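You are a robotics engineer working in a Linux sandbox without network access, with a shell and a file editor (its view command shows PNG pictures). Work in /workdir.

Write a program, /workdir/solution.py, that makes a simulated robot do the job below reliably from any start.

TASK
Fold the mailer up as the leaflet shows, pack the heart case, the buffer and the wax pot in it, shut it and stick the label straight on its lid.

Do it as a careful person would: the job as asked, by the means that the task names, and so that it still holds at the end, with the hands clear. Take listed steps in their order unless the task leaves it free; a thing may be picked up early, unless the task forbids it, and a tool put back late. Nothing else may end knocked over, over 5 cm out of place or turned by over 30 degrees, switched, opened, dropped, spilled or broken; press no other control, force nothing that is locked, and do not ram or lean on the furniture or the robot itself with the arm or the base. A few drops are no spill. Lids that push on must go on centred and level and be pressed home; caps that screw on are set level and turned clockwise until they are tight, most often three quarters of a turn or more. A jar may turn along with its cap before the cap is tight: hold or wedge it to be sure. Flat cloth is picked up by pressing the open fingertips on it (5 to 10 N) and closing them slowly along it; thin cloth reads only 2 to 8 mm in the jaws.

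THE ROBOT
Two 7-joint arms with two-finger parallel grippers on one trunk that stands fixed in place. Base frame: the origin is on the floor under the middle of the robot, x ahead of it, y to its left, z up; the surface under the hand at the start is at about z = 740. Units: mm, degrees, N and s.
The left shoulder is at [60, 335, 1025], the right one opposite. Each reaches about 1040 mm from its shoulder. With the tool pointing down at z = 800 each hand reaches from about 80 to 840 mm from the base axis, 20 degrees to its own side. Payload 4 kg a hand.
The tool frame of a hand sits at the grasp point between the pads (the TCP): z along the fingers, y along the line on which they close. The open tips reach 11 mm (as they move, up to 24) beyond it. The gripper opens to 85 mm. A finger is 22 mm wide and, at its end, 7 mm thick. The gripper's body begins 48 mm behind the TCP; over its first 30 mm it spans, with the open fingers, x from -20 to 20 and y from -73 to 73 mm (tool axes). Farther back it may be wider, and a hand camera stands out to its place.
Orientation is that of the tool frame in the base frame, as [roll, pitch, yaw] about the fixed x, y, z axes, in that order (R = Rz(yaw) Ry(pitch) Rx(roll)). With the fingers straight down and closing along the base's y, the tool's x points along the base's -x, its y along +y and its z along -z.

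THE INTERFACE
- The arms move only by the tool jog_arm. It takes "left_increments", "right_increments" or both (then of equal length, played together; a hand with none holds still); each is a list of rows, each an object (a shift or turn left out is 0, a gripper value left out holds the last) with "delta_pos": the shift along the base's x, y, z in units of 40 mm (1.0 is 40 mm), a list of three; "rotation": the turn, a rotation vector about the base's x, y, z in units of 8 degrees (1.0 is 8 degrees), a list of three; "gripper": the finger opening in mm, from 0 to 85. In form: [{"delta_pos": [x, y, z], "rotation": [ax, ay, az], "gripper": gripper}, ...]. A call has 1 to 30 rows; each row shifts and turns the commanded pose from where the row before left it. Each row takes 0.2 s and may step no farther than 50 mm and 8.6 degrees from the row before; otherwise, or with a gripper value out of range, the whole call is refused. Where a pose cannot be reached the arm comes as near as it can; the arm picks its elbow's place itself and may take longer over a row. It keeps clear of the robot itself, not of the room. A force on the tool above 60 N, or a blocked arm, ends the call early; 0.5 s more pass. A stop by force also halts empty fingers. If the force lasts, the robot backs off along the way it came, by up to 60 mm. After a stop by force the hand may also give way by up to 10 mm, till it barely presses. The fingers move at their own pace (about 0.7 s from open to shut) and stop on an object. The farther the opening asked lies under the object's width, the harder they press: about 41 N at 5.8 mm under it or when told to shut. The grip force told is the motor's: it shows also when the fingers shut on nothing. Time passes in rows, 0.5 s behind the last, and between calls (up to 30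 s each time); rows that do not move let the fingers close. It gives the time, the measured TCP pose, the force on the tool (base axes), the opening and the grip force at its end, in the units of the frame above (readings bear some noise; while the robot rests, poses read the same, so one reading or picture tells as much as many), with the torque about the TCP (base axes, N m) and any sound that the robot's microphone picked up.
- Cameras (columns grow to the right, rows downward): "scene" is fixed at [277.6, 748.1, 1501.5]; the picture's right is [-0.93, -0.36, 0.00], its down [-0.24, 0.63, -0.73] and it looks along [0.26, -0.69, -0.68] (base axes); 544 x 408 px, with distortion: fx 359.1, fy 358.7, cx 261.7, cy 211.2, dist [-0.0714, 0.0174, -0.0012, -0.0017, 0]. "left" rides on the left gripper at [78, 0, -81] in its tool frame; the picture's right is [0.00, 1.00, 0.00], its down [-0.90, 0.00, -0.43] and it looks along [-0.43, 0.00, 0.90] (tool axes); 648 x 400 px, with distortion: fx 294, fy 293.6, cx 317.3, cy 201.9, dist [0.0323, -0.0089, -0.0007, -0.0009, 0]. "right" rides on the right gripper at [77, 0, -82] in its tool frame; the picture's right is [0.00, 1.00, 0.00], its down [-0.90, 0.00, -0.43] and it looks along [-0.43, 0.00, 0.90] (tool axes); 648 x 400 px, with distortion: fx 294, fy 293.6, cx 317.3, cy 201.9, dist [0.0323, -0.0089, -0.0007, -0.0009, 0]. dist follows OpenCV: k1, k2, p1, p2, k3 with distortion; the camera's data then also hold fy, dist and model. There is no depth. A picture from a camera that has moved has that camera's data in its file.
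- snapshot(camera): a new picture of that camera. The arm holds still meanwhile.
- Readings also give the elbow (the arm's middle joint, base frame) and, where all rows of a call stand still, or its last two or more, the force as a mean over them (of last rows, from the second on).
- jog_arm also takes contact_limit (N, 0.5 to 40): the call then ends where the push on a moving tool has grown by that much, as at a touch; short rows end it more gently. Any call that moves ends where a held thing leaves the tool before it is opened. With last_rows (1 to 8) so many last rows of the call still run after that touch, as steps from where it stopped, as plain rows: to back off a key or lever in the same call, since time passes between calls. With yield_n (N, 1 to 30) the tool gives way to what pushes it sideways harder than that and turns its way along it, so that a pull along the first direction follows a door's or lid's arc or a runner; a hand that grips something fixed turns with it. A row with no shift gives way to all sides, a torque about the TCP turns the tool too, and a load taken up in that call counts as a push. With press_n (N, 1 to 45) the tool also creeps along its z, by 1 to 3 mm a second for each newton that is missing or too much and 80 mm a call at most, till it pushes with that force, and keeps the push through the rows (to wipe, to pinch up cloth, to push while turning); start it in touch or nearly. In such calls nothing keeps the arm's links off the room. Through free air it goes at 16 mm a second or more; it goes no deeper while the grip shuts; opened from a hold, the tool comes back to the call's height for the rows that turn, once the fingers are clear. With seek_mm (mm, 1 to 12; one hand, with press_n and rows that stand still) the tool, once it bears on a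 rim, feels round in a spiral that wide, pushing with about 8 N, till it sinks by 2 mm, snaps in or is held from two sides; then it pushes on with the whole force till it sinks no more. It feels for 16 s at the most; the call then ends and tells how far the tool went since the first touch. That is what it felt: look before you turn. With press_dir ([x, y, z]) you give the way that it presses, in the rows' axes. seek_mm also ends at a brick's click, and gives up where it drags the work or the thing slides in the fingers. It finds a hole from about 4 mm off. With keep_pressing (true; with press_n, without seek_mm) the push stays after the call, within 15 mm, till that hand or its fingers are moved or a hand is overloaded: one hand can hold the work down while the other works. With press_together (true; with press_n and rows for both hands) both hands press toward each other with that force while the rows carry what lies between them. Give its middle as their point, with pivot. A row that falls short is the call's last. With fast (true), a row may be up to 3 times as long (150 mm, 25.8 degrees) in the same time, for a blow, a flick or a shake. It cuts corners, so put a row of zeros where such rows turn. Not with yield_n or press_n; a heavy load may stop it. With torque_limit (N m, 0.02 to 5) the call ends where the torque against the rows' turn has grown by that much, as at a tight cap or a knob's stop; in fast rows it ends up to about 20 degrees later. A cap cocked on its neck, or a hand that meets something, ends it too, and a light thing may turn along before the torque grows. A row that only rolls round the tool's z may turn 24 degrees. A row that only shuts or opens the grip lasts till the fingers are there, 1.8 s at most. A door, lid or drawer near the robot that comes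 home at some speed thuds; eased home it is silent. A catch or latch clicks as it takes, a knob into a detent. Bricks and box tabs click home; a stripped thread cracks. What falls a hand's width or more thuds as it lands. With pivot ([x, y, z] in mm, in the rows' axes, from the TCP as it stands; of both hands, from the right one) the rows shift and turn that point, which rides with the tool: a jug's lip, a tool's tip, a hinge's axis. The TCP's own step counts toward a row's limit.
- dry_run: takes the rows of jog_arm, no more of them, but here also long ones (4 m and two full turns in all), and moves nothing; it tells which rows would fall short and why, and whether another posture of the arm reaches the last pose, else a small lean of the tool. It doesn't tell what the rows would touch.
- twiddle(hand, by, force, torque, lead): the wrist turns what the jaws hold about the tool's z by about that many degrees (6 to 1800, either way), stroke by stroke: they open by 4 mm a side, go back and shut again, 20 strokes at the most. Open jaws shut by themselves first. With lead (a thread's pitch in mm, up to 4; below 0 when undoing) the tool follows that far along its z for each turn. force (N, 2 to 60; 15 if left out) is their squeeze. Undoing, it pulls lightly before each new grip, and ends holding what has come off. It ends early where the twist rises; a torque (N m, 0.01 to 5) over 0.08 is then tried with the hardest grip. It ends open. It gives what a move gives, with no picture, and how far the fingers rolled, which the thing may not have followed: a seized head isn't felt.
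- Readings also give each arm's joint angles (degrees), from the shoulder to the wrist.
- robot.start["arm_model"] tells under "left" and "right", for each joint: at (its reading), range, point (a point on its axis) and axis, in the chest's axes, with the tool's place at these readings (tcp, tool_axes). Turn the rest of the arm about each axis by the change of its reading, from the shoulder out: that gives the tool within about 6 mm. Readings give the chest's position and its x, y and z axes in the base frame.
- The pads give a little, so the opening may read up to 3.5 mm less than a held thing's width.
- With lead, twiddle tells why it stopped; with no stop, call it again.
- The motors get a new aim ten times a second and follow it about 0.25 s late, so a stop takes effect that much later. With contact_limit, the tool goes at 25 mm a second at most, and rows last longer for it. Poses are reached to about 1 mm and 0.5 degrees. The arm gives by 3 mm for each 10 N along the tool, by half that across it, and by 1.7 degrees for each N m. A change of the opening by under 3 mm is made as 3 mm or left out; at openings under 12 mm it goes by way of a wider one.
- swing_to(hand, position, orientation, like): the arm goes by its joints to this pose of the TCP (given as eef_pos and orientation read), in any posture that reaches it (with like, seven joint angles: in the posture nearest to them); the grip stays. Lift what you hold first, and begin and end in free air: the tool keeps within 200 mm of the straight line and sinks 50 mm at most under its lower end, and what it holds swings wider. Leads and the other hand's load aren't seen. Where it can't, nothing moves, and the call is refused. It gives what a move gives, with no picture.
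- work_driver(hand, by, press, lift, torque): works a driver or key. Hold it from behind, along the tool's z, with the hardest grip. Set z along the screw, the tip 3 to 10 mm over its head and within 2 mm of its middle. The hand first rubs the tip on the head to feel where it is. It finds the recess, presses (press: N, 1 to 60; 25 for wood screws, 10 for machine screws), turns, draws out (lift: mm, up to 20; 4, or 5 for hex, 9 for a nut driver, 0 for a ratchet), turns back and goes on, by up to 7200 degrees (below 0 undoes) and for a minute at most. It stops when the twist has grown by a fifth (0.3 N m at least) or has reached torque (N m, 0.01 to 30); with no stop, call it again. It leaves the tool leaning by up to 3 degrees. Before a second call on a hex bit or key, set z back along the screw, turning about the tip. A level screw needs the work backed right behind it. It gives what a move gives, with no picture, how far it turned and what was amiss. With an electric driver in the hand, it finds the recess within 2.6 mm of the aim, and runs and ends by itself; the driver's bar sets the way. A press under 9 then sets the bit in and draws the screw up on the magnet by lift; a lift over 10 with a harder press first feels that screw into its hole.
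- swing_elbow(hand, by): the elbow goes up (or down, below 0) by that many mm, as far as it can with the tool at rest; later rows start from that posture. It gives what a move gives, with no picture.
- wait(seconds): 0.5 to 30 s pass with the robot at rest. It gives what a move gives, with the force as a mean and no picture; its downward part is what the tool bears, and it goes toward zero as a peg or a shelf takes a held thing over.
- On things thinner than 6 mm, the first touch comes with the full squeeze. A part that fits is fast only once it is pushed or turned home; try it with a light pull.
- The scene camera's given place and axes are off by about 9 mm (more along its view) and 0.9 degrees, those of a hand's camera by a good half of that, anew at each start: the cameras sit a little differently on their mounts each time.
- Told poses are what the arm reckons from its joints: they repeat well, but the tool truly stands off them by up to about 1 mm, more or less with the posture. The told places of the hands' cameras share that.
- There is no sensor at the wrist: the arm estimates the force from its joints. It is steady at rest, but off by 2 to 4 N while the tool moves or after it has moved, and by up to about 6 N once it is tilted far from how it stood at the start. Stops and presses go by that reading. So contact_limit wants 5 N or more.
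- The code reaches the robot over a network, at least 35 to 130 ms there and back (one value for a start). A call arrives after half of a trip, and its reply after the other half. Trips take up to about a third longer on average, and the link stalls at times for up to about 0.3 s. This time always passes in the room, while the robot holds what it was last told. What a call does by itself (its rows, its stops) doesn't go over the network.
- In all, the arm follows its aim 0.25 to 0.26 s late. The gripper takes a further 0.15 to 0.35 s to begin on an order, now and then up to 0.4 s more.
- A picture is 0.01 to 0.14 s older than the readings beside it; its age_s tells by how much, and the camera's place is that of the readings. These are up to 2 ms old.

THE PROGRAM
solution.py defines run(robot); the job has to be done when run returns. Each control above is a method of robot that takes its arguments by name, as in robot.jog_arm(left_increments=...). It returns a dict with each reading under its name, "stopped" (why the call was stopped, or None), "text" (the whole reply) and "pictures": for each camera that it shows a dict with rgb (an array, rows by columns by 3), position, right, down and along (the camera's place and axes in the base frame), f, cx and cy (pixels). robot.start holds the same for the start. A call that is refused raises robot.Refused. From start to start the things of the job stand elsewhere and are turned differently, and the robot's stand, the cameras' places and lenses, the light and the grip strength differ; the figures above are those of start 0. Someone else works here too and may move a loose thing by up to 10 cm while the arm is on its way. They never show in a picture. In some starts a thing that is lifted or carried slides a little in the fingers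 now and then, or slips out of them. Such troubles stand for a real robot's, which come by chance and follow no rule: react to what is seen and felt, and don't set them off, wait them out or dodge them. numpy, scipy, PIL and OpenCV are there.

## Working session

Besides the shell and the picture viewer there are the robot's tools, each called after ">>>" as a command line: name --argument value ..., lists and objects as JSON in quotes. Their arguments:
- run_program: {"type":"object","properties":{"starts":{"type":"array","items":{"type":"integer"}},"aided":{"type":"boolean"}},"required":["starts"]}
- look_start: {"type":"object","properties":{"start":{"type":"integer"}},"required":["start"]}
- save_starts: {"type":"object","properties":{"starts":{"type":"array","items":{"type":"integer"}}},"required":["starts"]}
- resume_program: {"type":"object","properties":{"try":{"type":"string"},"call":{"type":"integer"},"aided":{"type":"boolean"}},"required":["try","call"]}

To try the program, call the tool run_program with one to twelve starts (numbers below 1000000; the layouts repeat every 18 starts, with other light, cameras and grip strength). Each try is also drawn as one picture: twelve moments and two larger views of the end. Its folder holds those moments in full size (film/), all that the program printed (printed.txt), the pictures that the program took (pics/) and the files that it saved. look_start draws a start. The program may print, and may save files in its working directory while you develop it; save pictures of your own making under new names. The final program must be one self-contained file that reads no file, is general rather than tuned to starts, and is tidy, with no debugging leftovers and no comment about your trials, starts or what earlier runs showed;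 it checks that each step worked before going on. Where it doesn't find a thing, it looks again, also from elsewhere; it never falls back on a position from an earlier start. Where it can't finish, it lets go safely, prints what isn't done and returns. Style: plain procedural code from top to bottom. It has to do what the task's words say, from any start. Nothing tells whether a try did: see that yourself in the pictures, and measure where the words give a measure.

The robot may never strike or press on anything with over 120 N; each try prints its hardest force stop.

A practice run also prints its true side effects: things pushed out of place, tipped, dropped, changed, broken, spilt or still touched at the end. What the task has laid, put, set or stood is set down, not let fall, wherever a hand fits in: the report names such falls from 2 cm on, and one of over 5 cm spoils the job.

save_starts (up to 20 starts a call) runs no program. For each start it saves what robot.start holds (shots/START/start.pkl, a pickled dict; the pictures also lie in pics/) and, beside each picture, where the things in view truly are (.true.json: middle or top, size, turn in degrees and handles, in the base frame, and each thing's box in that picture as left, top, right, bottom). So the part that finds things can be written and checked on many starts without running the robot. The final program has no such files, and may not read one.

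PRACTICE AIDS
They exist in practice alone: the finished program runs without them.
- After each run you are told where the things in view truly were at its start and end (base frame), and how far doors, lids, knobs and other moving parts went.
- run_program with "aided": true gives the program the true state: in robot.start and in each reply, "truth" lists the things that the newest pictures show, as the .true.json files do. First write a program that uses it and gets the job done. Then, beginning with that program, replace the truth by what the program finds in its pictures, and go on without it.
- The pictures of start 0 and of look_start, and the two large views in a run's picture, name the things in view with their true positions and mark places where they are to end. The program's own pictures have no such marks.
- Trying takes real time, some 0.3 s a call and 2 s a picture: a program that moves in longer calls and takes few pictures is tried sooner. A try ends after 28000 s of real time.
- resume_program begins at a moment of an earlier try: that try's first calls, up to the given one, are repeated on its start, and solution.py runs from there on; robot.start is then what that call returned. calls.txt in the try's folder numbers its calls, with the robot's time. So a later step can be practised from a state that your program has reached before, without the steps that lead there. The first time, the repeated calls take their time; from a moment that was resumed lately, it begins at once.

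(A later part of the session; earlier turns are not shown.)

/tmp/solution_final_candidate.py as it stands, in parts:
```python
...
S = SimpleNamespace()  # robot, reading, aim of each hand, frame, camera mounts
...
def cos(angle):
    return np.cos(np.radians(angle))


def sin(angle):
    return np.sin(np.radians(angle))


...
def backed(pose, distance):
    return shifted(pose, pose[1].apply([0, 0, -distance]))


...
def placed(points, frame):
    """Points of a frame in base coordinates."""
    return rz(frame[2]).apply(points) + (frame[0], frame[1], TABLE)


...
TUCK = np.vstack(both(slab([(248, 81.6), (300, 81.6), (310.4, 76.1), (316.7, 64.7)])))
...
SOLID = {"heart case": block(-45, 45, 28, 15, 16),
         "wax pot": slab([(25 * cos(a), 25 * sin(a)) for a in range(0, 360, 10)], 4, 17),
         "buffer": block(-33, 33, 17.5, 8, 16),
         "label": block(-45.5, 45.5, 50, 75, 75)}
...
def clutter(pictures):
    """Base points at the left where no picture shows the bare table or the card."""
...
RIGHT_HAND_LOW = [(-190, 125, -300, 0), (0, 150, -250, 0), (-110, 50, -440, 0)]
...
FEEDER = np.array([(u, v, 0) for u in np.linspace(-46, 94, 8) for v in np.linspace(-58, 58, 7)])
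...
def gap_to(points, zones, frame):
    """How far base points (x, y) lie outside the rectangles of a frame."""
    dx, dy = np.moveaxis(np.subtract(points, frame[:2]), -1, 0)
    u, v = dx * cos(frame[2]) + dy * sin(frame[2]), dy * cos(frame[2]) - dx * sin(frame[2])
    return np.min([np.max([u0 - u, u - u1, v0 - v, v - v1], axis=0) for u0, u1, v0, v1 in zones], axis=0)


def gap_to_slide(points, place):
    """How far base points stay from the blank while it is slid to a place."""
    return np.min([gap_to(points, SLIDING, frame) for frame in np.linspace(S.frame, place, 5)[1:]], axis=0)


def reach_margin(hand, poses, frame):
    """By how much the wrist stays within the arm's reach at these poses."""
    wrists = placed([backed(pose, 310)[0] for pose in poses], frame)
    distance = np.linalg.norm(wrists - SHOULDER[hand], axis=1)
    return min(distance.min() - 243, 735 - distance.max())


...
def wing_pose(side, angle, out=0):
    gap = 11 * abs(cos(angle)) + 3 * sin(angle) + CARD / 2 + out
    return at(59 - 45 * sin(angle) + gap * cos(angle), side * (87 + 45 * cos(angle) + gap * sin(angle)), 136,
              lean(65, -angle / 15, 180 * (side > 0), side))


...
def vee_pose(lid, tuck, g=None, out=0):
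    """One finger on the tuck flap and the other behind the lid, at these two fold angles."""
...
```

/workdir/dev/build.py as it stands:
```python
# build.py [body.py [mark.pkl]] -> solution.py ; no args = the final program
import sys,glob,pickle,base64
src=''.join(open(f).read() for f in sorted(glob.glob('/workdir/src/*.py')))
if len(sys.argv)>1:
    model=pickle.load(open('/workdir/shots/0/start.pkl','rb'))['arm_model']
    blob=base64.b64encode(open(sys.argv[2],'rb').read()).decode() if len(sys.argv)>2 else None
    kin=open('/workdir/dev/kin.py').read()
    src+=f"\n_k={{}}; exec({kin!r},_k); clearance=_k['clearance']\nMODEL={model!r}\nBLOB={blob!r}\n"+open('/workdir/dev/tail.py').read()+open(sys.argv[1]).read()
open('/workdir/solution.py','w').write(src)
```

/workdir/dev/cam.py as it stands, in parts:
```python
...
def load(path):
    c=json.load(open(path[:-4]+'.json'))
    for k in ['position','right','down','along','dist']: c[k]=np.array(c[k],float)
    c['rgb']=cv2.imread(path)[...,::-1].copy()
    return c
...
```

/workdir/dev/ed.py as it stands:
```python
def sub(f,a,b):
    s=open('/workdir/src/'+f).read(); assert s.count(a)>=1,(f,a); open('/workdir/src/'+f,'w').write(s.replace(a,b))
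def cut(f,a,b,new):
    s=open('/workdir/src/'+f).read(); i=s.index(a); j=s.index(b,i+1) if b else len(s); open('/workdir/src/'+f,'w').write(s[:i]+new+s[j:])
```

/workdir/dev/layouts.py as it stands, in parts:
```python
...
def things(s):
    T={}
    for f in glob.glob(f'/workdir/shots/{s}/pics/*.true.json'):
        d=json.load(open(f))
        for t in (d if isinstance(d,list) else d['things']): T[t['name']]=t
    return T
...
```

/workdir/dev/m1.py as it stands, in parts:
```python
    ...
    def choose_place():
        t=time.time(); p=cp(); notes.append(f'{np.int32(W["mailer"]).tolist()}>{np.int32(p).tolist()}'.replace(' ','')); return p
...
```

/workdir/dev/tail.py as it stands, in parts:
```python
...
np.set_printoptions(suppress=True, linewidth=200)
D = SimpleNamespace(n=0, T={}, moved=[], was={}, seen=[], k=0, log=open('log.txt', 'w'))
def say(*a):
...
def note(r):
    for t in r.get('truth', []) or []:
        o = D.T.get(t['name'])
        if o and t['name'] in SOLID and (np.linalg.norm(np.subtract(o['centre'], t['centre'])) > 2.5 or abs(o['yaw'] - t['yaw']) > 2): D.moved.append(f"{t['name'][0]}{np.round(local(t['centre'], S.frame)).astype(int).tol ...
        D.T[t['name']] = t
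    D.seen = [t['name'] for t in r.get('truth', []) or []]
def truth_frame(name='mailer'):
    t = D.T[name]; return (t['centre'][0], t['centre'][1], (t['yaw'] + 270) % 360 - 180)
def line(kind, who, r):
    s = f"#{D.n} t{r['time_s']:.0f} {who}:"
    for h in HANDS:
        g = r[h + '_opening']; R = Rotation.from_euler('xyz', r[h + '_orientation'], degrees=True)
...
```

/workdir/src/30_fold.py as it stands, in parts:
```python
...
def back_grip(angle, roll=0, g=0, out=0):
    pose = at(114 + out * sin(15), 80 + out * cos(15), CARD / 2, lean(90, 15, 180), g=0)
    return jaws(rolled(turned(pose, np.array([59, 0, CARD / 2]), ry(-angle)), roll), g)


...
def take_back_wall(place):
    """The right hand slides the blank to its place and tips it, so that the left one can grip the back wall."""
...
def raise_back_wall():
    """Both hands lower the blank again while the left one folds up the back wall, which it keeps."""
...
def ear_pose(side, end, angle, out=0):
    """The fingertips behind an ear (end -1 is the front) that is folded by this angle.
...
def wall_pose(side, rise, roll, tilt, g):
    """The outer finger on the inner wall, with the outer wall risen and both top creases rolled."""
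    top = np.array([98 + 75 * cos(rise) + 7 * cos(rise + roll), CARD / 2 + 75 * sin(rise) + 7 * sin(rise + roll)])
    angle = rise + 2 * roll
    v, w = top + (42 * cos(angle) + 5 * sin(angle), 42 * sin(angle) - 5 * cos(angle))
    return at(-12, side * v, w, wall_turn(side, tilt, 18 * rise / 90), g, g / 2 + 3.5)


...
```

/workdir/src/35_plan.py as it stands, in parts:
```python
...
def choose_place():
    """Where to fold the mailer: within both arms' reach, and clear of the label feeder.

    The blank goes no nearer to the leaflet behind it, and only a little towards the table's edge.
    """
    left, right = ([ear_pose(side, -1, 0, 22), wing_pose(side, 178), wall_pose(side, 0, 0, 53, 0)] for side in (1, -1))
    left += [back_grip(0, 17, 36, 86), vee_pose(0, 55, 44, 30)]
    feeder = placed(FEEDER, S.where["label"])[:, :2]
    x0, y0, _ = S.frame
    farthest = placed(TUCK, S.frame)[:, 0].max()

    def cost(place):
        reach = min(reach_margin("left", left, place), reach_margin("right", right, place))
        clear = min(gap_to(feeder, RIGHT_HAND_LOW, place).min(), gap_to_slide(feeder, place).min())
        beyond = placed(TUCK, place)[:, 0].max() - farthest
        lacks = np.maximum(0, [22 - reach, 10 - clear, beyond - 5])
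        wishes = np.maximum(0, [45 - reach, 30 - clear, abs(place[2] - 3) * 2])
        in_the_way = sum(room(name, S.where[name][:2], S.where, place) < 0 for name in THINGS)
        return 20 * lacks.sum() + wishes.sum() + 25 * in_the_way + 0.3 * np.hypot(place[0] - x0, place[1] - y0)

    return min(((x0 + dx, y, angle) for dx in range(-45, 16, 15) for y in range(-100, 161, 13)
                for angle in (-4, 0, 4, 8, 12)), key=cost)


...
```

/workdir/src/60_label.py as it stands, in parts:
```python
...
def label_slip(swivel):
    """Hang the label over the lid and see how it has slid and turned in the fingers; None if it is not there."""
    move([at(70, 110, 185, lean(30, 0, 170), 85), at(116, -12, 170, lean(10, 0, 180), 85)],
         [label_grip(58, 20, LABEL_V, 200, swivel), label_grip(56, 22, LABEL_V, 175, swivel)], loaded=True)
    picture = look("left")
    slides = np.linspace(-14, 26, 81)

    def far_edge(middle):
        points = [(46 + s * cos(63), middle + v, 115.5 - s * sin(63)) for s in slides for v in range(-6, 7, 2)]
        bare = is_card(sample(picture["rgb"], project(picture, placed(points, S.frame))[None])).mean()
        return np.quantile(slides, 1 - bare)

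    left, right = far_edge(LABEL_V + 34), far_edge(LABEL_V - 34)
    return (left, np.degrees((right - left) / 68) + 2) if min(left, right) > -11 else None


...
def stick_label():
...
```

```bash
cd /workdir; python dev/sm.py 101; for r in runs/101*; do echo $r $(grep -E "^   (choose_swivel|label_slip)" $r/log.txt) $(grep -E "label_slip:" $r/log.txt | grep -oE " gap[^ ]*| l\[.*") $(grep "lay_label:" $r/log.txt | grep -oE " l\[[^ ]*" | tail -1); done; grep -h "draw_aside\|find " runs/101_start140/log.txt | cut -c1-200 | head -30
```

```text
101_start126 calls 222 F 11 lay_label#209 gap 20 steady_box#142 {'raise_front_wall': 4, 'double_side_wall': 24, 'latch_side_wall': 8, 'draw_off_wall': 3, 'go_to_lookout': 4, 'packed': 2}
     #11:nofind wax; #99:nofind heart
101_start128 calls 225 F 16 peel_label#199 gap 14 lay_label#205 {'raise_front_wall': 4, 'double_side_wall': 25, 'latch_side_wall': 8, 'draw_aside': 2, 'draw_off_wall': 3, 'packed': 2}
     double_side_wall#85:r1 (left): LEFT
101_start130 calls 225 F 16 lay_label#208 gap 22 steady_box#145 {'raise_front_wall': 4, 'double_side_wall': 25, 'latch_side_wall': 8, 'draw_aside': 2, 'draw_off_wall': 3, 'packed': 2}
     double_side_wall#57:r1 (right): LEFT
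101_start133 calls 235 F 14 raise_back_wall#48 gap 21 steady_box#155 {'raise_front_wall': 4, 'double_side_wall': 25, 'latch_side_wall': 8, 'draw_aside': 4, 'draw_off_wall': 3, 'go_to_lookout': 4, 'packed': 2}
     #11:nofind buffer; double_side_wall#67:r1 (right): LEFT
101_start137 calls 234 F 14 lay_label#221 gap 21 steady_box#153 {'raise_front_wall': 4, 'double_side_wall': 25, 'latch_side_wall': 8, 'draw_aside': 2, 'draw_off_wall': 3, 'go_to_lookout': 6, 'packed': 2}
     #11:nofind label; #13:nofind label; #15:nofind label; double_side_wall#66:r1 (right): LEFT; tuck_in#192:r1 (left): LEFT
101_start138 calls 232 F 17 lay_label#215 gap 23 steady_box#152 {'raise_front_wall': 4, 'double_side_wall': 28, 'latch_side_wall': 8, 'pick_up': 14, 'draw_off_wall': 3, 'packed': 2}
     double_side_wall#49:r1 (right): LEFT; double_side_wall#50:r1 (right): LEFT; double_side_wall#53:r1 (right): LEFT; double_side_wall#79:r3 (left): LEFT; #113:nofind buffer
101_start140 calls 237 F 22 lay_label#224 gap 22 steady_box#156 {'raise_front_wall': 4, 'double_side_wall': 24, 'latch_side_wall': 8, 'draw_aside': 6, 'draw_off_wall': 3, 'packed': 2}
     #127:nofind buffer; tuck_in#195:r1 (left): LEFT
101_start141 calls 226 F 14 lay_label#213 gap 22 steady_box#145 {'raise_front_wall': 4, 'double_side_wall': 24, 'latch_side_wall': 9, 'draw_aside': 2, 'draw_off_wall': 3, 'packed': 2}
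     latch_side_wall#60:click, click | r8 (right): LEFT; #116:nofind buffer; tuck_in#184:r1 (left): LEFT
101_start158 calls 250 F 16 lay_label#233 gap 21 steady_box#170 {'raise_front_wall': 4, 'double_side_wall': 24, 'latch_side_wall': 8, 'pick_up': 14, 'draw_aside': 8, 'draw_off_wall': 3, 'packed': 2}
     
runs/101_start126 choose_swivel 0 label_slip [1.3 1. ] l[25,-18,157]-94/63 l[-1,-20,76]-90/2
runs/101_start128 choose_swivel -15 label_slip [2.2 1.6] gap40/5 l[24,-18,154]-95/64 l[-2,-20,76]-91/2
runs/101_start130 choose_swivel -10 label_slip [-0.5 0.3] l[24,-19,159]-95/63 l[0,-20,76]-90/2
runs/101_start133 choose_swivel 0 label_slip [2.8 0.9] l[27,-18,158]-94/63 l[0,-19,76]-90/2
runs/101_start137 choose_swivel 0 label_slip [-0.2 0.8] l[23,-21,158]-95/63 l[-1,-22,76]-91/2
runs/101_start138 choose_swivel 25 label_slip [0.8 0.9] l[26,-20,157]-95/64 l[0,-21,76]-90/2
runs/101_start140 choose_swivel 35 label_slip [-0.2 0.3] l[23,-21,159]-95/63 l[-1,-21,76]-90/2
runs/101_start141 choose_swivel 0 label_slip [9.2 0.9] l[29,-20,150]-95/64 l[-2,-21,76]-90/2
runs/101_start158 choose_swivel 35 label_slip [ 1.2 -0.3] l[26,-22,159]-95/63 l[0,-22,77]-90/2
   find heart case [407.7 350.8  54.7] ([407.0, 350.0, 748.0], -125.0, 0)
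   find wax pot [528.6 344.4  26.7] ([527.0, 344.0, 748.0], 81.0, 0)
   find buffer [325.5 171.6   3.7] ([324.0, 171.0, 748.0], -177.0, 0)
   find label [ 370.1 -424.7   -0.2] ([370.0, -426.0, 815.0], -90.0, 0)
   find wax pot [528.  344.2  98.7] ([527.0, 344.0, 748.0], 81.0, 0)
MARK draw_aside1 12
#13 t32 draw_aside: L[-138.2,315.9,24.4] g0.0 F[0,2,-1] |[467,4,741]-34/0 
#14 t34 draw_aside: L[-160.9,372.3,24.8] g0.0 F[2,1,-3] |[467,4,741]-34/0  w[-162,372,8]122/0
   find wax pot [539.  404.1 106. ] ([539.0, 404.0, 748.0], 88.0, 0)
   find heart case [406.8 350.   54.8] ([407.0, 350.0, 748.0], -125.0, 0)
MARK draw_aside2 18
#19 t39 draw_aside: L[-242.4,253.3,23.6] g0.0 F[0,0,0] |[467,4,741]-34/0 
#20 t43 draw_aside: L[-265.4,354.1,23.6] g0.0 F[-1,1,-4] |[467,4,741]-34/0  h[-264,355,8]-78/0
   find heart case [443.9 445.3  67.8] ([444.0, 446.0, 748.0], -112.0, 0)
   find buffer [323.7 169.5   3.3] ([324.0, 171.0, 748.0], -177.0, 0)
MARK draw_aside3 24
#25 t50 draw_aside: L[-211.5,57.3,23.4] g0.0 F[1,2,-1] |[467,4,741]-34/0 
#26 t56 draw_aside: L[-324.5,272.0,23.5] g0.0 F[-1,1,-2] |[467,4,741]-34/0  b[-326,273,8]-96/0
   find buffer [348.3 410.8  49.6] ([348.0, 412.0, 748.0], -130.0, 0)
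   find heart case [443.  445.4  67.8] ([444.0, 446.0, 748.0], -112.0, 0)
   find heart case [442.9 445.8  67.9] ([444.0, 446.0, 748.0], -112.0, 0)
   find buffer [347.9 411.1  49.8] ([348.0, 412.0, 748.0], -130.0, 0)
   find buffer None ([348.0, 412.0, 748.0], -130.0, 0)
   find wax pot [539.6 404.2 105.7] ([539.0, 404.0, 748.0], 88.0, 0)
   find wax pot [538.6 404.3  59.2] ([539.0, 404.0, 748.0], 88.0, 0)
   find label [ 370.1 -426.    -0.6] ([370.0, -426.0, 815.0], -90.0, 0)
   find label [448.4  87.3   3.7] ([447.0, 87.0, 816.0], -86.0, 2)
```

```bash
cd /workdir && cat > /tmp/b.py <<'E'
import glob,pickle,sys,collections
for d in sorted(glob.glob('/workdir/runs/101*')+glob.glob('/workdir/runs/092*')):
    first={}; out=[]
    for f in sorted(glob.glob(d+'/pic*.pkl')):
        p=pickle.load(open(f,'rb'))
        for t in p['truth'] or []:
            n=t['name']
            if n.startswith(('mailer','label','heart','wax','buffer')): continue
            if n not in first: first[n]=(t['centre'],f[-7:-4])
            else:
                if max(abs(a-b) for a,b in zip(first[n][0],t['centre']))>1.5: out.append((n,first[n],t['centre'],f[-7:-4],p['who']))
                first[n]=(t['centre'],f[-7:-4])
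    print(d[-12:],out, list(first) if '140' in d else '')
E
python /tmp/b.py
```

```text
092_start117 [] 
092_start118 [] 
092_start119 [] 
092_start120 [] 
092_start121 [] 
092_start122 [('brass upright', ([595.0, 620.0, 847.0], '016'), [595.0, 670.0, 847.0], '016', 'look_closely'), ('brass upright', ([595.0, 670.0, 847.0], '016'), [595.0, 620.0, 847.0], '028', 'look_closely'), ('brass upright', ([595.0, 620.0, 847.0], '028'), [595.0, 670.0, 847.0], '028', 'look_closely'), ('brass upright', ([595.0, 670.0, 847.0], '028'), [593.0, 625.0, 847.0], '112', 'look_closely')] 
092_start123 [] 
092_start124 [] 
092_start125 [] 
101_start126 [] 
101_start128 [] 
101_start130 [] 
101_start133 [] 
101_start137 [] 
101_start138 [] 
101_start140 [('brass upright', ([595.0, 620.0, 847.0], '016'), [595.0, 670.0, 847.0], '016', 'look_closely'), ('brass upright', ([595.0, 670.0, 847.0], '016'), [595.0, 620.0, 847.0], '022', 'look_closely'), ('brass upright', ([595.0, 620.0, 847.0], '022'), [595.0, 670.0, 847.0], '022', 'look_closely'), ('brass upright', ([595.0, 670.0, 847.0], '022'), [593.0, 624.0, 847.0], '112', 'look_closely')] ['brass hook', 'brass upright', 'oak cross bar', 'white tray']
101_start141 [] 
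101_start158 [('brass upright', ([595.0, 620.0, 847.0], '028'), [595.0, 670.0, 847.0], '028', 'look_closely'), ('brass upright', ([595.0, 670.0, 847.0], '028'), [593.0, 625.0, 847.0], '154', 'look_closely')] 
```

View /workdir/runs/101_start140/film.png

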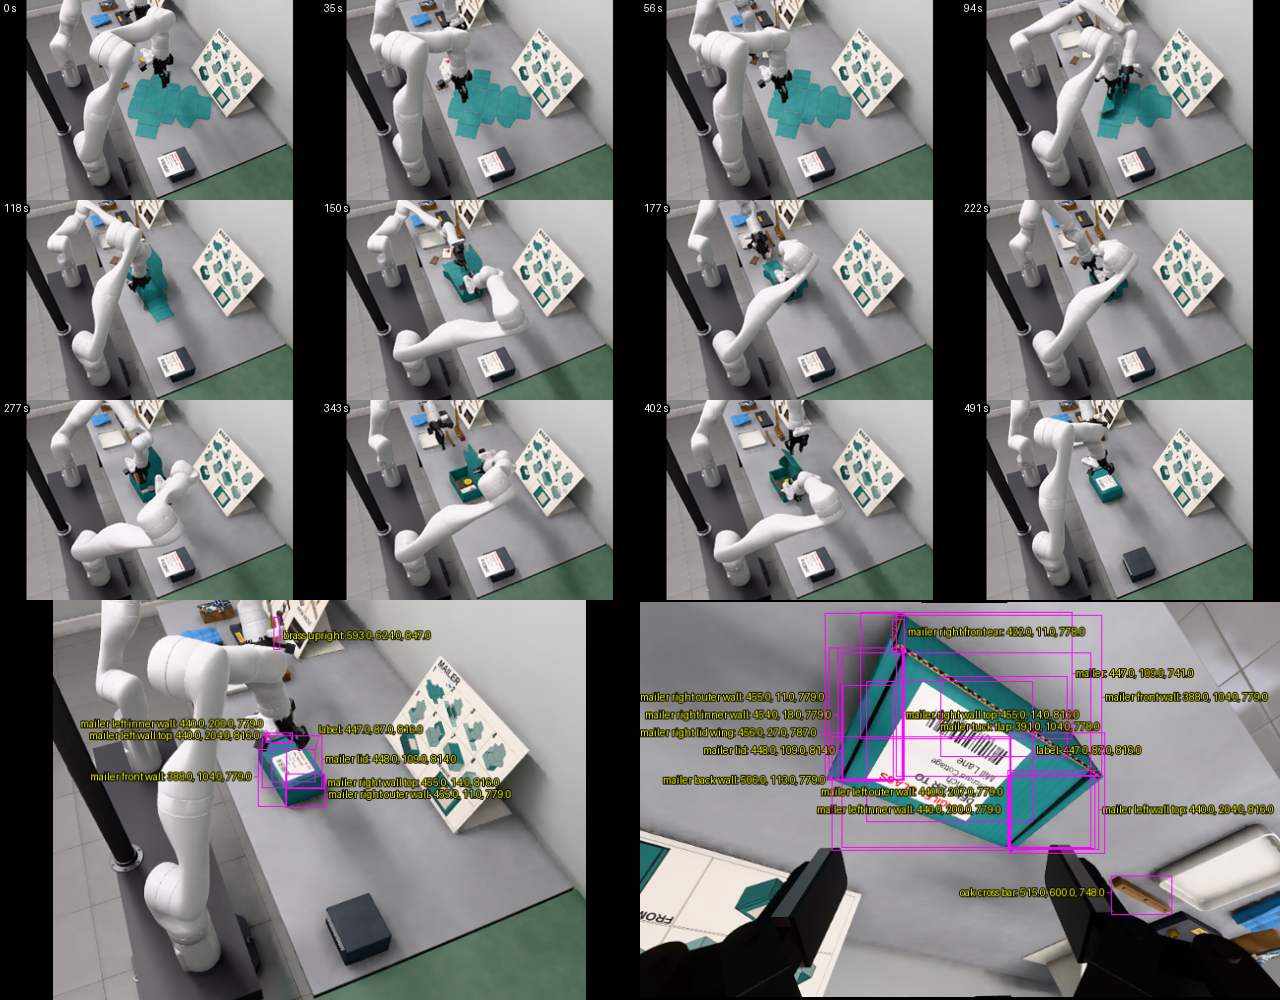

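```bash
cd /workdir && grep MARK runs/101_start140/log.txt | head -8; python - <<'E'
s=open('dev/tail.py').read()
s=s.replace("        D.T[t['name']] = t\n","""        D.T[t['name']] = t
        if not t['name'].startswith(('mailer', *SOLID)):
            known = D.others.setdefault(t['name'], [])
            near = [k for k in known if np.linalg.norm(np.subtract(k, t['centre'])) < 35]
            if near and np.linalg.norm(np.subtract(near[0], t['centre'])) > 1.8: D.moved.append(f"NUDGE:{t['name']}{near[0]}>{t['centre']}".replace(' ', '')); near[0][:] = t['centre']
            if not near: known.append(list(t['centre']))
""").replace("D = SimpleNamespace(n=0,","D = SimpleNamespace(n=0, others={},")
open('dev/tail.py','w').write(s)
E
cat dev/t2.py > /tmp/body.py; cat >> /tmp/body.py <<'E'
def rest():
    D.others['brass upright']=[[595.,620.,847.]]
    place=choose_place(); print(place)
    take_back_wall(place); raise_back_wall()
E
python dev/build.py /tmp/body.py runs/101_start140/mark_fold_walls5.pkl
```

```text
MARK draw_aside1 12
MARK draw_aside2 18
MARK draw_aside3 24
MARK raise_front_wall4 28
MARK fold_walls5 43
MARK fold_side_wall6 59
MARK change_sides7 75
MARK fold_side_wall8 87
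```

```bash
cd /workdir && grep choose_place runs/101_start140/log.txt; P=$(grep choose_place runs/101_start140/log.txt | python -c "import sys,re; print(tuple(map(float,re.findall(r'-?[\d.]+',sys.stdin.read()))))"); sed -i "s/place=choose_place(); print(place)/place=$P/" /tmp/body.py; python dev/build.py /tmp/body.py runs/101_start140/mark_fold_walls5.pkl
```

```text
   choose_place [453. 108.   4.]
```

>>> resume_program --try "101_start140" --call 43 --aided true

```text
start 140: the program ran to its end; ended at 119 s after 10 calls; force stops 0; side effects: pk box back is still touched; pk box left back ear is still touched; picture: runs/102_start140/film.png
truly, at the start (base frame, mm): mailer middle [467.0, 4.0, 741.0], turned -124.0 degrees; heart case middle [407.0, 350.0, 748.0], turned -125.0 degrees; mailer inside top [470.0, 2.0, 743.0], turned -124.0 degrees; buffer middle [324.0, 171.0, 748.0], turned -177.0 degrees; wax pot middle [527.0, 344.0, 748.0], turned 81.0 degrees; label middle [370.0, -426.0, 815.0], turned -90.0 degrees; mailer right back ear middle [479.0, -150.0, 741.0], turned to 0.0 degrees (shut 90.0, open 0.0); mailer right outer wall middle [392.0, -109.0, 741.0], turned to -0.0 degrees (shut 90.0, open 0.0); mailer right wall top middle [369.0, -143.0, 741.0], turned to 0.0 degrees (shut 90.0, open 0.0); mailer left inner wall middle [587.0, 185.0, 741.0], turned to 0.0 degrees (shut 90.0, open 0.0); mailer right inner wall middle [347.0, -177.0, 741.0], turned to 0.0 degrees (shut 90.0, open 0.0); brass hook middle [577.0, 565.0, 774.0], turned -90.0 degrees; mailer back wall middle [548.0, -49.0, 741.0], turned to -0.0 degrees (shut 90.0, open 0.0); brass upright middle [595.0, 620.0, 847.0], turned -90.0 degrees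; mailer left wall top middle [565.0, 151.0, 741.0], turned to 0.0 degrees (shut 90.0, open 0.0); mailer left front ear middle [455.0, 158.0, 741.0], turned to -0.0 degrees (shut 90.0, open 0.0)
truly, at the end (base frame, mm): mailer middle [452.0, 108.0, 742.0], turned -86.0 degrees; heart case middle [444.0, 446.0, 748.0], turned -112.0 degrees; mailer inside top [456.0, 108.0, 743.0], turned -86.0 degrees; buffer middle [348.0, 412.0, 748.0], turned -130.0 degrees; wax pot middle [539.0, 404.0, 748.0], turned 88.0 degrees; label middle [370.0, -426.0, 815.0], turned -90.0 degrees; mailer left back ear middle [503.0, 233.0, 778.0], turned to 0.1 degrees (shut 90.0, open 0.0); mailer left lid wing middle [503.0, 227.0, 874.0], turned to 0.1 degrees (shut 90.0, open 0.0); mailer left outer wall middle [443.0, 243.0, 742.0], turned to 0.6 degrees (shut 90.0, open 0.0); mailer back wall middle [511.0, 112.0, 779.0], turned to 89.8 degrees (shut 90.0, open 0.0); mailer right lid wing middle [519.0, -2.0, 874.0], turned to 1.3 degrees (shut 90.0, open 0.0); mailer left wall top middle [440.0, 284.0, 742.0], turned to 0.0 degrees (shut 90.0, open 0.0); mailer lid middle [512.0, 112.0, 874.0], turned to 0.0 degrees (shut 90.0, open 0.0); mailer left front ear middle [375.0, 222.0, 778.0], turned to -21.7 degrees (shut 90.0, open 0.0); mailer left inner wall middle [437.0, 324.0, 742.0], turned to 0.0 degrees (shut 90.0, open 0.0); mailer front wall middle [393.0, 104.0, 779.0], turned to 89.9 degrees (shut 90.0, open 0.0)
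truly, parts that move: mailer right back ear turns from 90 (shut) to 0 (open) degrees: 0 at the start, 0 to 0 on the way, 0 at the end; mailer right outer wall turns from 90 (shut) to 0 (open) degrees: -0 at the start, -0 to 7.7 on the way, 0.5 at the end; mailer right wall top turns from 90 (shut) to 0 (open) degrees: 0 at the start, -0.1 to 3.9 on the way, 3.9 at the end; mailer left inner wall turns from 90 (shut) to 0 (open) degrees: 0 at the start, 0 to 0 on the way, 0 at the end; mailer right inner wall turns from 90 (shut) to 0 (open) degrees: 0 at the start, 0 to 0 on the way, 0 at the end; mailer back wall turns from 90 (shut) to 0 (open) degrees: -0 at the start, -0.6 to 89.8 on the way, 89.8 at the end; mailer left wall top turns from 90 (shut) to 0 (open) degrees: 0 at the start, 0 to 0 on the way, 0 at the end; mailer left front ear turns from 90 (shut) to 0 (open) degrees: -0 at the start, -42.1 to -0 on the way, -21.7 at the end
```

```bash
cd /workdir && cut -c1-260 runs/102_start140/log.txt; ls runs/102_start140/film; cat dev/kin.py | head -60
```

```text
#44 t103 take_back_wall: L[47.3,130.1,119.9] g0.0 F[3,3,1] R[-59.2,-29.3,43.7] g2.9 F[1,1,0] |[468,3,743]-32/0 fw=90 lfe=-22 rfe=-22
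   J [-11,67,-42,54,-4,83,20][437,410,1195] [41,35,-2,109,-3,26,17][247,-173,1368]
#45 t105 take_back_wall: R[-58.9,-29.0,41.6] g2.9 F[0,-1,0] |[453,108,742]4/0 
   J [-11,67,-42,54,-4,83,20][437,410,1195] [35,42,-16,97,6,35,43][293,-172,1338]
#46 t107 take_back_wall: L[136.3,151.0,92.7] g36.0 F[5,-1,1] R[-59.7,-46.6,74.3] g2.9 F[-1,-1,0] |[453,101,784]4/17 row=8 rwt=4
   J [-40,82,-44,58,-18,88,28][374,603,1088] [11,41,-35,109,-1,21,60][328,-287,1346]
#47 t109 take_back_wall: L[114.1,70.5,68.4] g36.0 F[5,2,2] |[453,101,784]4/17 
   J [-37,82,-46,69,-19,74,30][387,587,1086] [10,41,-35,109,-1,21,60][329,-287,1346]
#48 t110 take_back_wall: L[114.0,69.8,68.0] g3.2 F[5,2,2] |[453,101,785]4/17 
   J [-37,82,-46,69,-19,74,30][387,588,1086] [10,41,-35,109,-1,21,60][329,-288,1346]
#49 t114 raise_back_wall: L[58.8,80.5,56.9] g3.2 F[8,4,3] R[-59.3,-29.3,42.5] g2.9 F[-3,-1,3] |[453,108,742]4/0 bw=90 row=0
   J [-61,95,-68,98,9,44,105][255,702,991] [36,42,-15,97,4,35,45][290,-171,1339]
#50 t115 raise_back_wall: L[58.6,80.3,56.9] g3.2 F[7,3,11] |[452,108,742]4/0 
   J [-61,96,-68,98,9,44,105][254,702,987] [36,42,-15,97,4,35,45][290,-171,1339]
#51 t116 raise_back_wall: R[-59.4,-29.4,43.7] g43.9 F[0,0,0] |[452,108,742]4/0 
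   J [-61,96,-68,98,9,44,105][254,702,987] [36,42,-15,96,4,36,44][290,-169,1338]
#52 t119 raise_back_wall: R[-29.6,-129.5,189.7] g85.3 F[0,2,1] |[452,108,742]4/0 
   J [-61,96,-68,98,9,44,105][254,702,987] [2,31,-44,97,12,51,118][276,-331,1386]
#53 pic right refit
   fit [453.  105.7   4.4] 0.69 (452.0, 108.0, 4.0)
   fit [453.  105.7   4.4] 0.70 (452.0, 108.0, 4.0)
00_0s.png
01_16s.png
02_30s.png
03_35s.png
04_43s.png
05_56s.png
06_62s.png
07_73s.png
08_94s.png
09_99s.png
10_114s.png
11_119s.png
import numpy as np
from scipy.spatial.transform import Rotation as Rot
def rotm(ax,a):
    K=np.array([[0,-ax[2],ax[1]],[ax[2],0,-ax[0]],[-ax[1],ax[0],0]]);return np.eye(3)+np.sin(a)*K+(1-np.cos(a))*K@K
def fk(m,q,chest=np.array([0,0,1025.])):
    R=np.eye(3);t=np.zeros(3);pts=[];axs=[]
    for a0,p,ax,a in zip(m['at'],m['point'],m['axis'],q):
        p=R@np.array(p)+t; ax=R@(np.array(ax)/np.linalg.norm(ax)); pts.append(p+chest);axs.append(ax)
        r=rotm(ax,np.radians(a-a0)); R=r@R; t=r@(t-p)+p
    return np.array(pts),np.array(axs),R@np.array(m['tcp'])+t+chest,R@np.array(m['tool_axes']).T
def reach_(g): return np.sqrt(57**2-(g/2-6)**2)-32.7
def hand_spheres(g):
    """(x,y,z,r) in the tool frame"""
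    t=reach_(g);s=[]
    for sg in(-1,1):
        for z in(4,12,20,28,36):
            for x in(-7,0,7): s.append((x,sg*(g/2+3.5),t-z,4))
            if z>4:
                for x in(-5,5): s.append((x,sg*(g/2+8),t-z,5))
        a=np.array([sg*(g/2+25),t-52]); b=np.array([sg*(55+8*g/85),-65-25*g/85]); c=np.array([sg*(g/2+10),t-45]); d=np.array([sg*13,-80])
        for f in np.linspace(0,1,5):
            for x in(-9,9):
                p=a+(b-a)*f; s.append((x,p[0],p[1],9))
                p=c+(d-c)*f; s.append((x*1.3,p[0],p[1],7))
    s+=[(0,y,-70,19) for y in(-15,15)]+[(0,y,-88,19) for y in(-23,0,23)]
    s+=[(0,0,-z,40) for z in(135,160,185,210,235,260,285)]+[(x,y,-112,10) for x,y in[(28,0),(-28,0),(20,20),(20,-20),(-20,20),(-20,-20),(0,28),(0,-28)]]
    s+=[(-48,y,-z,11) for y in(-10,10) for z in(96,115)]
    s+=[(84,0,-101,19),(62,0,-115,7),(48,0,-121,7)]+[(62,y,-158,19) for y in(-28,0,28)]
    return np.array(s,float)
def arm_spheres(pts):
    s=[]
    for i,j,r in[(1,3,48),(3,5,44)]:
        for f in np.linspace(0,1,9): s.append((*(pts[i]+(pts[j]-pts[i])*f),r+(8 if f in(0,1) else 0)))
    return np.array(s)
def spheres(m,q,g,p=None,R=None):
    pts,_,p0,R0=fk(m,q)
    if p is None: p,R=p0,R0
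    h=hand_spheres(g); h[:,:3]=h[:,:3]@R.T+p
    return h,arm_spheres(pts)
def gap(a,b):
    return (np.linalg.norm(a[:,None,:3]-b[None,:,:3],axis=2)-a[:,None,3]-b[None,:,3]).min()
def clearance(model,r):
    o={}
    for h in('left','right'):
        o[h]=spheres(model[h],r[h+'_joint angles'],r[h+'_opening'],np.array(r[h+'_eef_pos']),Rot.from_euler('xyz',r[h+'_orientation'],degrees=True).as_matrix())
    L,R=o['left'],o['right']
    return gap(L[0],R[0]),min(gap(L[1],R[1]),gap(L[0],R[1]),gap(L[1],R[0]))
```

```bash
cd /workdir && cat > /tmp/cp.py <<'E'
import glob,pickle,re,sys,json
exec(''.join(open(f).read() for f in sorted(glob.glob('/workdir/src/*.py'))))
np.set_printoptions(suppress=True,linewidth=220,precision=0)
seen=set()
for d in sorted(glob.glob('/workdir/runs/07[4678]_*')+glob.glob('/workdir/runs/092*')+glob.glob('/workdir/runs/101*'),reverse=True):
    n=int(d.split('start')[1])
    m=sorted(glob.glob(d+'/mark_draw_aside1.pkl')+glob.glob(d+'/mark_raise_front_wall1.pkl'))
    if not m or n%18 in seen: continue
    seen.add(n%18)
    _,s=pickle.load(open(m[0],'rb')); vars(S).update(s)
    place=choose_place()
    ups=set()
    for f in glob.glob(d+'/pic*.pkl'):
        for t in pickle.load(open(f,'rb'))['truth'] or []:
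            if t['name']=='brass upright': ups.add(tuple(t['centre']))
    def wr(place): return placed(backed(back_grip(0,17,36,86),310)[0],place)
    print(n%18,np.array(S.frame),np.array(place),'wrist',wr(place),'clutter',round(S.clutter.query(wr(place)[:2])[0]),'upright',sorted(ups,key=lambda u:u[1])[:1])
    if n%18==14:
        feeder = placed(FEEDER, S.where["label"])[:, :2]
        left, right = ([ear_pose(side, -1, 0, 22), wing_pose(side, 178), wall_pose(side, 0, 0, 53, 0)] for side in (1, -1))
        left += [back_grip(0, 17, 36, 86), vee_pose(0, 55, 44, 30)]
        for x in (437,452,467,482):
          for y in (82,95,108):
            print('   ',x,y,[(a,round(min(reach_margin("left", left, p), reach_margin("right", right, p))),round(min(gap_to(feeder, RIGHT_HAND_LOW, p).min(), gap_to_slide(feeder, p).min())),round(placed(TUCK,p)[:,0].max()-placed(TUCK,S.frame)[:,0].max())) for a in (0,4,8,12) for p in [(x,y,a)]])
E
python /tmp/cp.py
```

```text
14 [467.   4. -33.] [452. 108.   4.] wrist [642. 580. 927.] clutter 3 upright [(595.0, 620.0, 847.0)]
    437 82 [(0, 47, 8, -14), (4, 51, 2, -11), (8, 24, 0, -9), (12, -4, -4, -8)]
    437 95 [(0, 48, 21, -14), (4, 57, 14, -11), (8, 30, 10, -9), (12, 3, 9, -8)]
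    437 108 [(0, 50, 34, -14), (4, 64, 27, -11), (8, 37, 23, -9), (12, 10, 20, -8)]
    452 82 [(0, 61, 8, 1), (4, 64, 3, 4), (8, 37, -1, 6), (12, 9, -2, 7)]
    452 95 [(0, 63, 21, 1), (4, 70, 14, 4), (8, 43, 11, 6), (12, 15, 10, 7)]
    452 108 [(0, 65, 34, 1), (4, 76, 27, 4), (8, 49, 23, 6), (12, 22, 19, 7)]
    467 82 [(0, 66, 9, 16), (4, 78, 3, 19), (8, 50, -1, 21), (12, 22, -1, 22)]
    467 95 [(0, 62, 21, 16), (4, 83, 15, 19), (8, 56, 11, 21), (12, 28, 8, 22)]
    467 108 [(0, 57, 34, 16), (4, 82, 26, 19), (8, 62, 21, 21), (12, 34, 20, 22)]
    482 82 [(0, 52, 9, 31), (4, 77, 2, 34), (8, 63, -1, 36), (12, 36, 0, 37)]
    482 95 [(0, 48, 22, 31), (4, 73, 15, 34), (8, 69, 11, 36), (12, 41, 8, 37)]
    482 108 [(0, 43, 34, 31), (4, 68, 27, 34), (8, 75, 22, 36), (12, 47, 21, 37)]
15 [562. -40.   1.] [517. -22.   0.] wrist [740. 436. 927.] clutter 104 upright []
12 [462. 100. -25.] [432. 108.   0.] wrist [654. 566. 927.] clutter 16 upright [(645.0, 770.0, 847.0)]
11 [575. 140.   4.] [530. 121.   8.] wrist [687. 605. 927.] clutter 20 upright []
7 [ 548. -105.   19.] [503. -22.   4.] wrist [694. 450. 927.] clutter 13 upright [(745.0, 570.0, 847.0)]
4 [432.   3.  -3.] [432.   4.   0.] wrist [654. 462. 927.] clutter 119 upright []
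2 [529. -87. -34.] [484.  17.  -4.] wrist [738. 458. 927.] clutter 83 upright []
0 [517. -25. -16.] [517.  -9.   4.] wrist [707. 463. 927.] clutter 121 upright []
17 [481. 146. -20.] [451. 147.   4.] wrist [641. 619. 927.] clutter 1 upright []
16 [539. -31.  17.] [524.  17.   4.] wrist [714. 489. 927.] clutter 2 upright [(695.0, 570.0, 847.0)]
13 [502. 104. -13.] [457. 108.  -4.] wrist [711. 549. 927.] clutter 82 upright []
10 [536. -94.  -8.] [491. -48.   4.] wrist [681. 424. 927.] clutter 34 upright []
9 [501. -25. -11.] [456.   4.  -4.] wrist [710. 445. 927.] clutter 139 upright []
5 [487.  29.  22.] [442.  30.   0.] wrist [665. 488. 927.] clutter 90 upright [(645.0, 670.0, 847.0)]
8 [561. -96.  10.] [516.  -9.   4.] wrist [706. 463. 927.] clutter 50 upright []
3 [551. -89.  -8.] [506. -22.   0.] wrist [729. 436. 927.] clutter 49 upright [(745.0, 570.0, 847.0)]
1 [548. -30.  -9.] [503.  56.   0.] wrist [726. 514. 927.] clutter 73 upright []Traceback (most recent call last):
  File "/tmp/cp.py", line 11, in <module>
    place=choose_place()
  File "<string>", line 850, in choose_place
  File "<string>", line 847, in cost
  File "<string>", line 847, in <genexpr>
  File "<string>", line 823, in room
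AttributeError: 'numpy.ndarray' object has no attribute 'query'
```

```bash
cd /workdir && cp -r src /tmp/src_101 && python - <<'E'
exec(open('dev/ed.py').read())
sub('35_plan.py','''    feeder = placed(FEEDER''','''    low_wrist = backed(back_grip(0, 17, 36, 86), 310)[0]
    feeder = placed(FEEDER''')
sub('35_plan.py','''        wishes = np.maximum(0, [45 - reach, 30 - clear, abs(place[2] - 3) * 2])
''','''        aside = S.clutter.query(placed(low_wrist, place)[:2])[0]
        wishes = np.maximum(0, [45 - reach, 30 - clear, 25 - aside, abs(place[2] - 3) * 2])
''')
E
sed -i "s/    _,s=pickle.load(open(m\[0\],'rb')); vars(S).update(s)/&\n    if not hasattr(S.clutter,'query'): S.clutter=KDTree(S.clutter)/; s/if n%18==14:/if 0:/" /tmp/cp.py; python /tmp/cp.py
```

```text
14 [467.   4. -33.] [452. 108.   0.] wrist [675. 566. 927.] clutter 30 upright [(595.0, 620.0, 847.0)]
15 [562. -40.   1.] [517. -22.   0.] wrist [740. 436. 927.] clutter 104 upright []
12 [462. 100. -25.] [432.  95.   0.] wrist [654. 553. 927.] clutter 25 upright [(645.0, 770.0, 847.0)]
11 [575. 140.   4.] [530. 108.   8.] wrist [687. 592. 927.] clutter 29 upright []
7 [ 548. -105.   19.] [503. -35.   4.] wrist [694. 437. 927.] clutter 23 upright [(745.0, 570.0, 847.0)]
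4 [432.   3.  -3.] [432.   4.   0.] wrist [654. 462. 927.] clutter 119 upright []
2 [529. -87. -34.] [484.  17.  -4.] wrist [738. 458. 927.] clutter 83 upright []
0 [517. -25. -16.] [517.  -9.   4.] wrist [707. 463. 927.] clutter 121 upright []
17 [481. 146. -20.] [466. 134.   0.] wrist [688. 592. 927.] clutter 27 upright []
16 [539. -31.  17.] [494. -22.   0.] wrist [717. 436. 927.] clutter 52 upright [(695.0, 570.0, 847.0)]
13 [502. 104. -13.] [457. 108.  -4.] wrist [711. 549. 927.] clutter 82 upright []
10 [536. -94.  -8.] [491. -48.   4.] wrist [681. 424. 927.] clutter 34 upright []
9 [501. -25. -11.] [456.   4.  -4.] wrist [710. 445. 927.] clutter 139 upright []
5 [487.  29.  22.] [442.  30.   0.] wrist [665. 488. 927.] clutter 90 upright [(645.0, 670.0, 847.0)]
8 [561. -96.  10.] [516.  -9.   4.] wrist [706. 463. 927.] clutter 50 upright []
3 [551. -89.  -8.] [506. -22.   0.] wrist [729. 436. 927.] clutter 49 upright [(745.0, 570.0, 847.0)]
1 [548. -30.  -9.] [503.  56.   0.] wrist [726. 514. 927.] clutter 73 upright []
6 [562.  -4.  -8.] [517.  30.   4.] wrist [707. 502. 927.] clutter 45 upright [(745.0, 720.0, 847.0)]
```

```bash
cd /workdir && python - <<'E'
exec(open('dev/ed.py').read())
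sub('35_plan.py','''within both arms' reach, and clear of the label feeder.''','''within both arms' reach, and clear of the label feeder and of other things.''')
sub('60_label.py','if min(left, right) > -11 else None','if max(left, right) > -10 else None')
E
grep MARK runs/101_start140/log.txt | tail -2
cat dev/t2.py > /tmp/body.py; cat >> /tmp/body.py <<'E'
_peel=peel_label
def peel_label(sw):
    if not hasattr(D,'missed'):
        D.missed=1
        x,y,a=S.where['label']; S.where['label']=(x-28*cos(a),y-28*sin(a),a); _peel(sw); S.where['label']=(x,y,a)
    else: _peel(sw)
def rest():
    stick_label()
E
python dev/build.py /tmp/body.py $(ls runs/101_start140/mark_stick_label*)
```

```text
MARK stick_label16 206
MARK label_slip17 214
```

>>> resume_program --try "101_start140" --call 206 --aided true

```text
start 140: the program ran to its end; ended at 513 s after 42 calls; force stops 0; side effects: none; picture: runs/103_start140/film.png
truly, at the start (base frame, mm): mailer middle [467.0, 4.0, 741.0], turned -124.0 degrees; heart case middle [407.0, 350.0, 748.0], turned -125.0 degrees; mailer inside top [470.0, 2.0, 743.0], turned -124.0 degrees; buffer middle [324.0, 171.0, 748.0], turned -177.0 degrees; wax pot middle [527.0, 344.0, 748.0], turned 81.0 degrees; label middle [370.0, -426.0, 815.0], turned -90.0 degrees; mailer right back ear middle [479.0, -150.0, 741.0], turned to 0.0 degrees (shut 90.0, open 0.0); mailer right outer wall middle [392.0, -109.0, 741.0], turned to -0.0 degrees (shut 90.0, open 0.0); mailer right wall top middle [369.0, -143.0, 741.0], turned to 0.0 degrees (shut 90.0, open 0.0); mailer left inner wall middle [587.0, 185.0, 741.0], turned to 0.0 degrees (shut 90.0, open 0.0); mailer right inner wall middle [347.0,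 -177.0, 741.0], turned to 0.0 degrees (shut 90.0, open 0.0); brass hook middle [577.0, 565.0, 774.0], turned -90.0 degrees; mailer back wall middle [548.0, -49.0, 741.0], turned to -0.0 degrees (shut 90.0, open 0.0); brass upright middle [595.0, 620.0, 847.0], turned -90.0 degrees; mailer left wall top middle [565.0, 151.0, 741.0], turned to 0.0 degrees (shut 90.0, open 0.0); mailer left front ear middle [455.0, 158.0, 741.0], turned to -0.0 degrees (shut 90.0, open 0.0)
truly, at the end (base frame, mm): mailer middle [447.0, 110.0, 741.0], turned -86.0 degrees; label middle [445.0, 87.0, 816.0], turned -87.0 degrees; mailer right wall top middle [454.0, 15.0, 816.0], turned to 93.9 degrees (shut 90.0, open 0.0); mailer left wall top middle [440.0, 204.0, 816.0], turned to 92.8 degrees (shut 90.0, open 0.0); mailer lid middle [447.0, 110.0, 814.0], turned to 91.5 degrees (shut 90.0, open 0.0); mailer right lid wing middle [455.0, 28.0, 787.0], turned to 99.8 degrees (shut 90.0, open 0.0); mailer right front ear middle [421.0, 12.0, 778.0], turned to 89.5 degrees (shut 90.0, open 0.0); mailer right inner wall middle [453.0, 18.0, 779.0], turned to 85.5 degrees (shut 90.0, open 0.0); mailer right outer wall middle [454.0, 11.0, 779.0], turned to 89.7 degrees (shut 90.0, open 0.0); mailer front wall middle [388.0, 105.0, 779.0], turned to 89.4 degrees (shut 90.0, open 0.0); mailer tuck flap middle [391.0, 105.0, 778.0], turned to 88.2 degrees (shut 90.0, open 0.0); mailer left outer wall middle [440.0, 208.0, 779.0], turned to 89.7 degrees (shut 90.0, open 0.0); mailer left inner wall middle [440.0, 201.0, 779.0], turned to 86.6 degrees (shut 90.0, open 0.0); mailer back wall middle [505.0, 114.0, 779.0], turned to 90.8 degrees (shut 90.0, open 0.0); oak cross bar middle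 [515.0, 600.0, 748.0], turned -90.0 degrees; brass upright middle [593.0, 624.0, 847.0], turned -90.0 degrees
truly, parts that move: mailer right back ear turns from 90 (shut) to 0 (open) degrees: 0 at the start, -0.8 to 160.1 on the way, 89.5 at the end; mailer right outer wall turns from 90 (shut) to 0 (open) degrees: -0 at the start, -0 to 90.4 on the way, 89.7 at the end; mailer right wall top turns from 90 (shut) to 0 (open) degrees: 0 at the start, -0.1 to 95.6 on the way, 93.9 at the end; mailer left inner wall turns from 90 (shut) to 0 (open) degrees: 0 at the start, 0 to 106.9 on the way, 86.6 at the end; mailer right inner wall turns from 90 (shut) to 0 (open) degrees: 0 at the start, 0 to 110.6 on the way, 85.5 at the end; mailer back wall turns from 90 (shut) to 0 (open) degrees: -0 at the start, -0 to 91 on the way, 90.8 at the end; mailer left wall top turns from 90 (shut) to 0 (open) degrees: 0 at the start, 0 to 99.2 on the way, 92.8 at the end; mailer left front ear turns from 90 (shut) to 0 (open) degrees: -0 at the start, -21.7 to 155.3 on the way, 89.5 at the end
```

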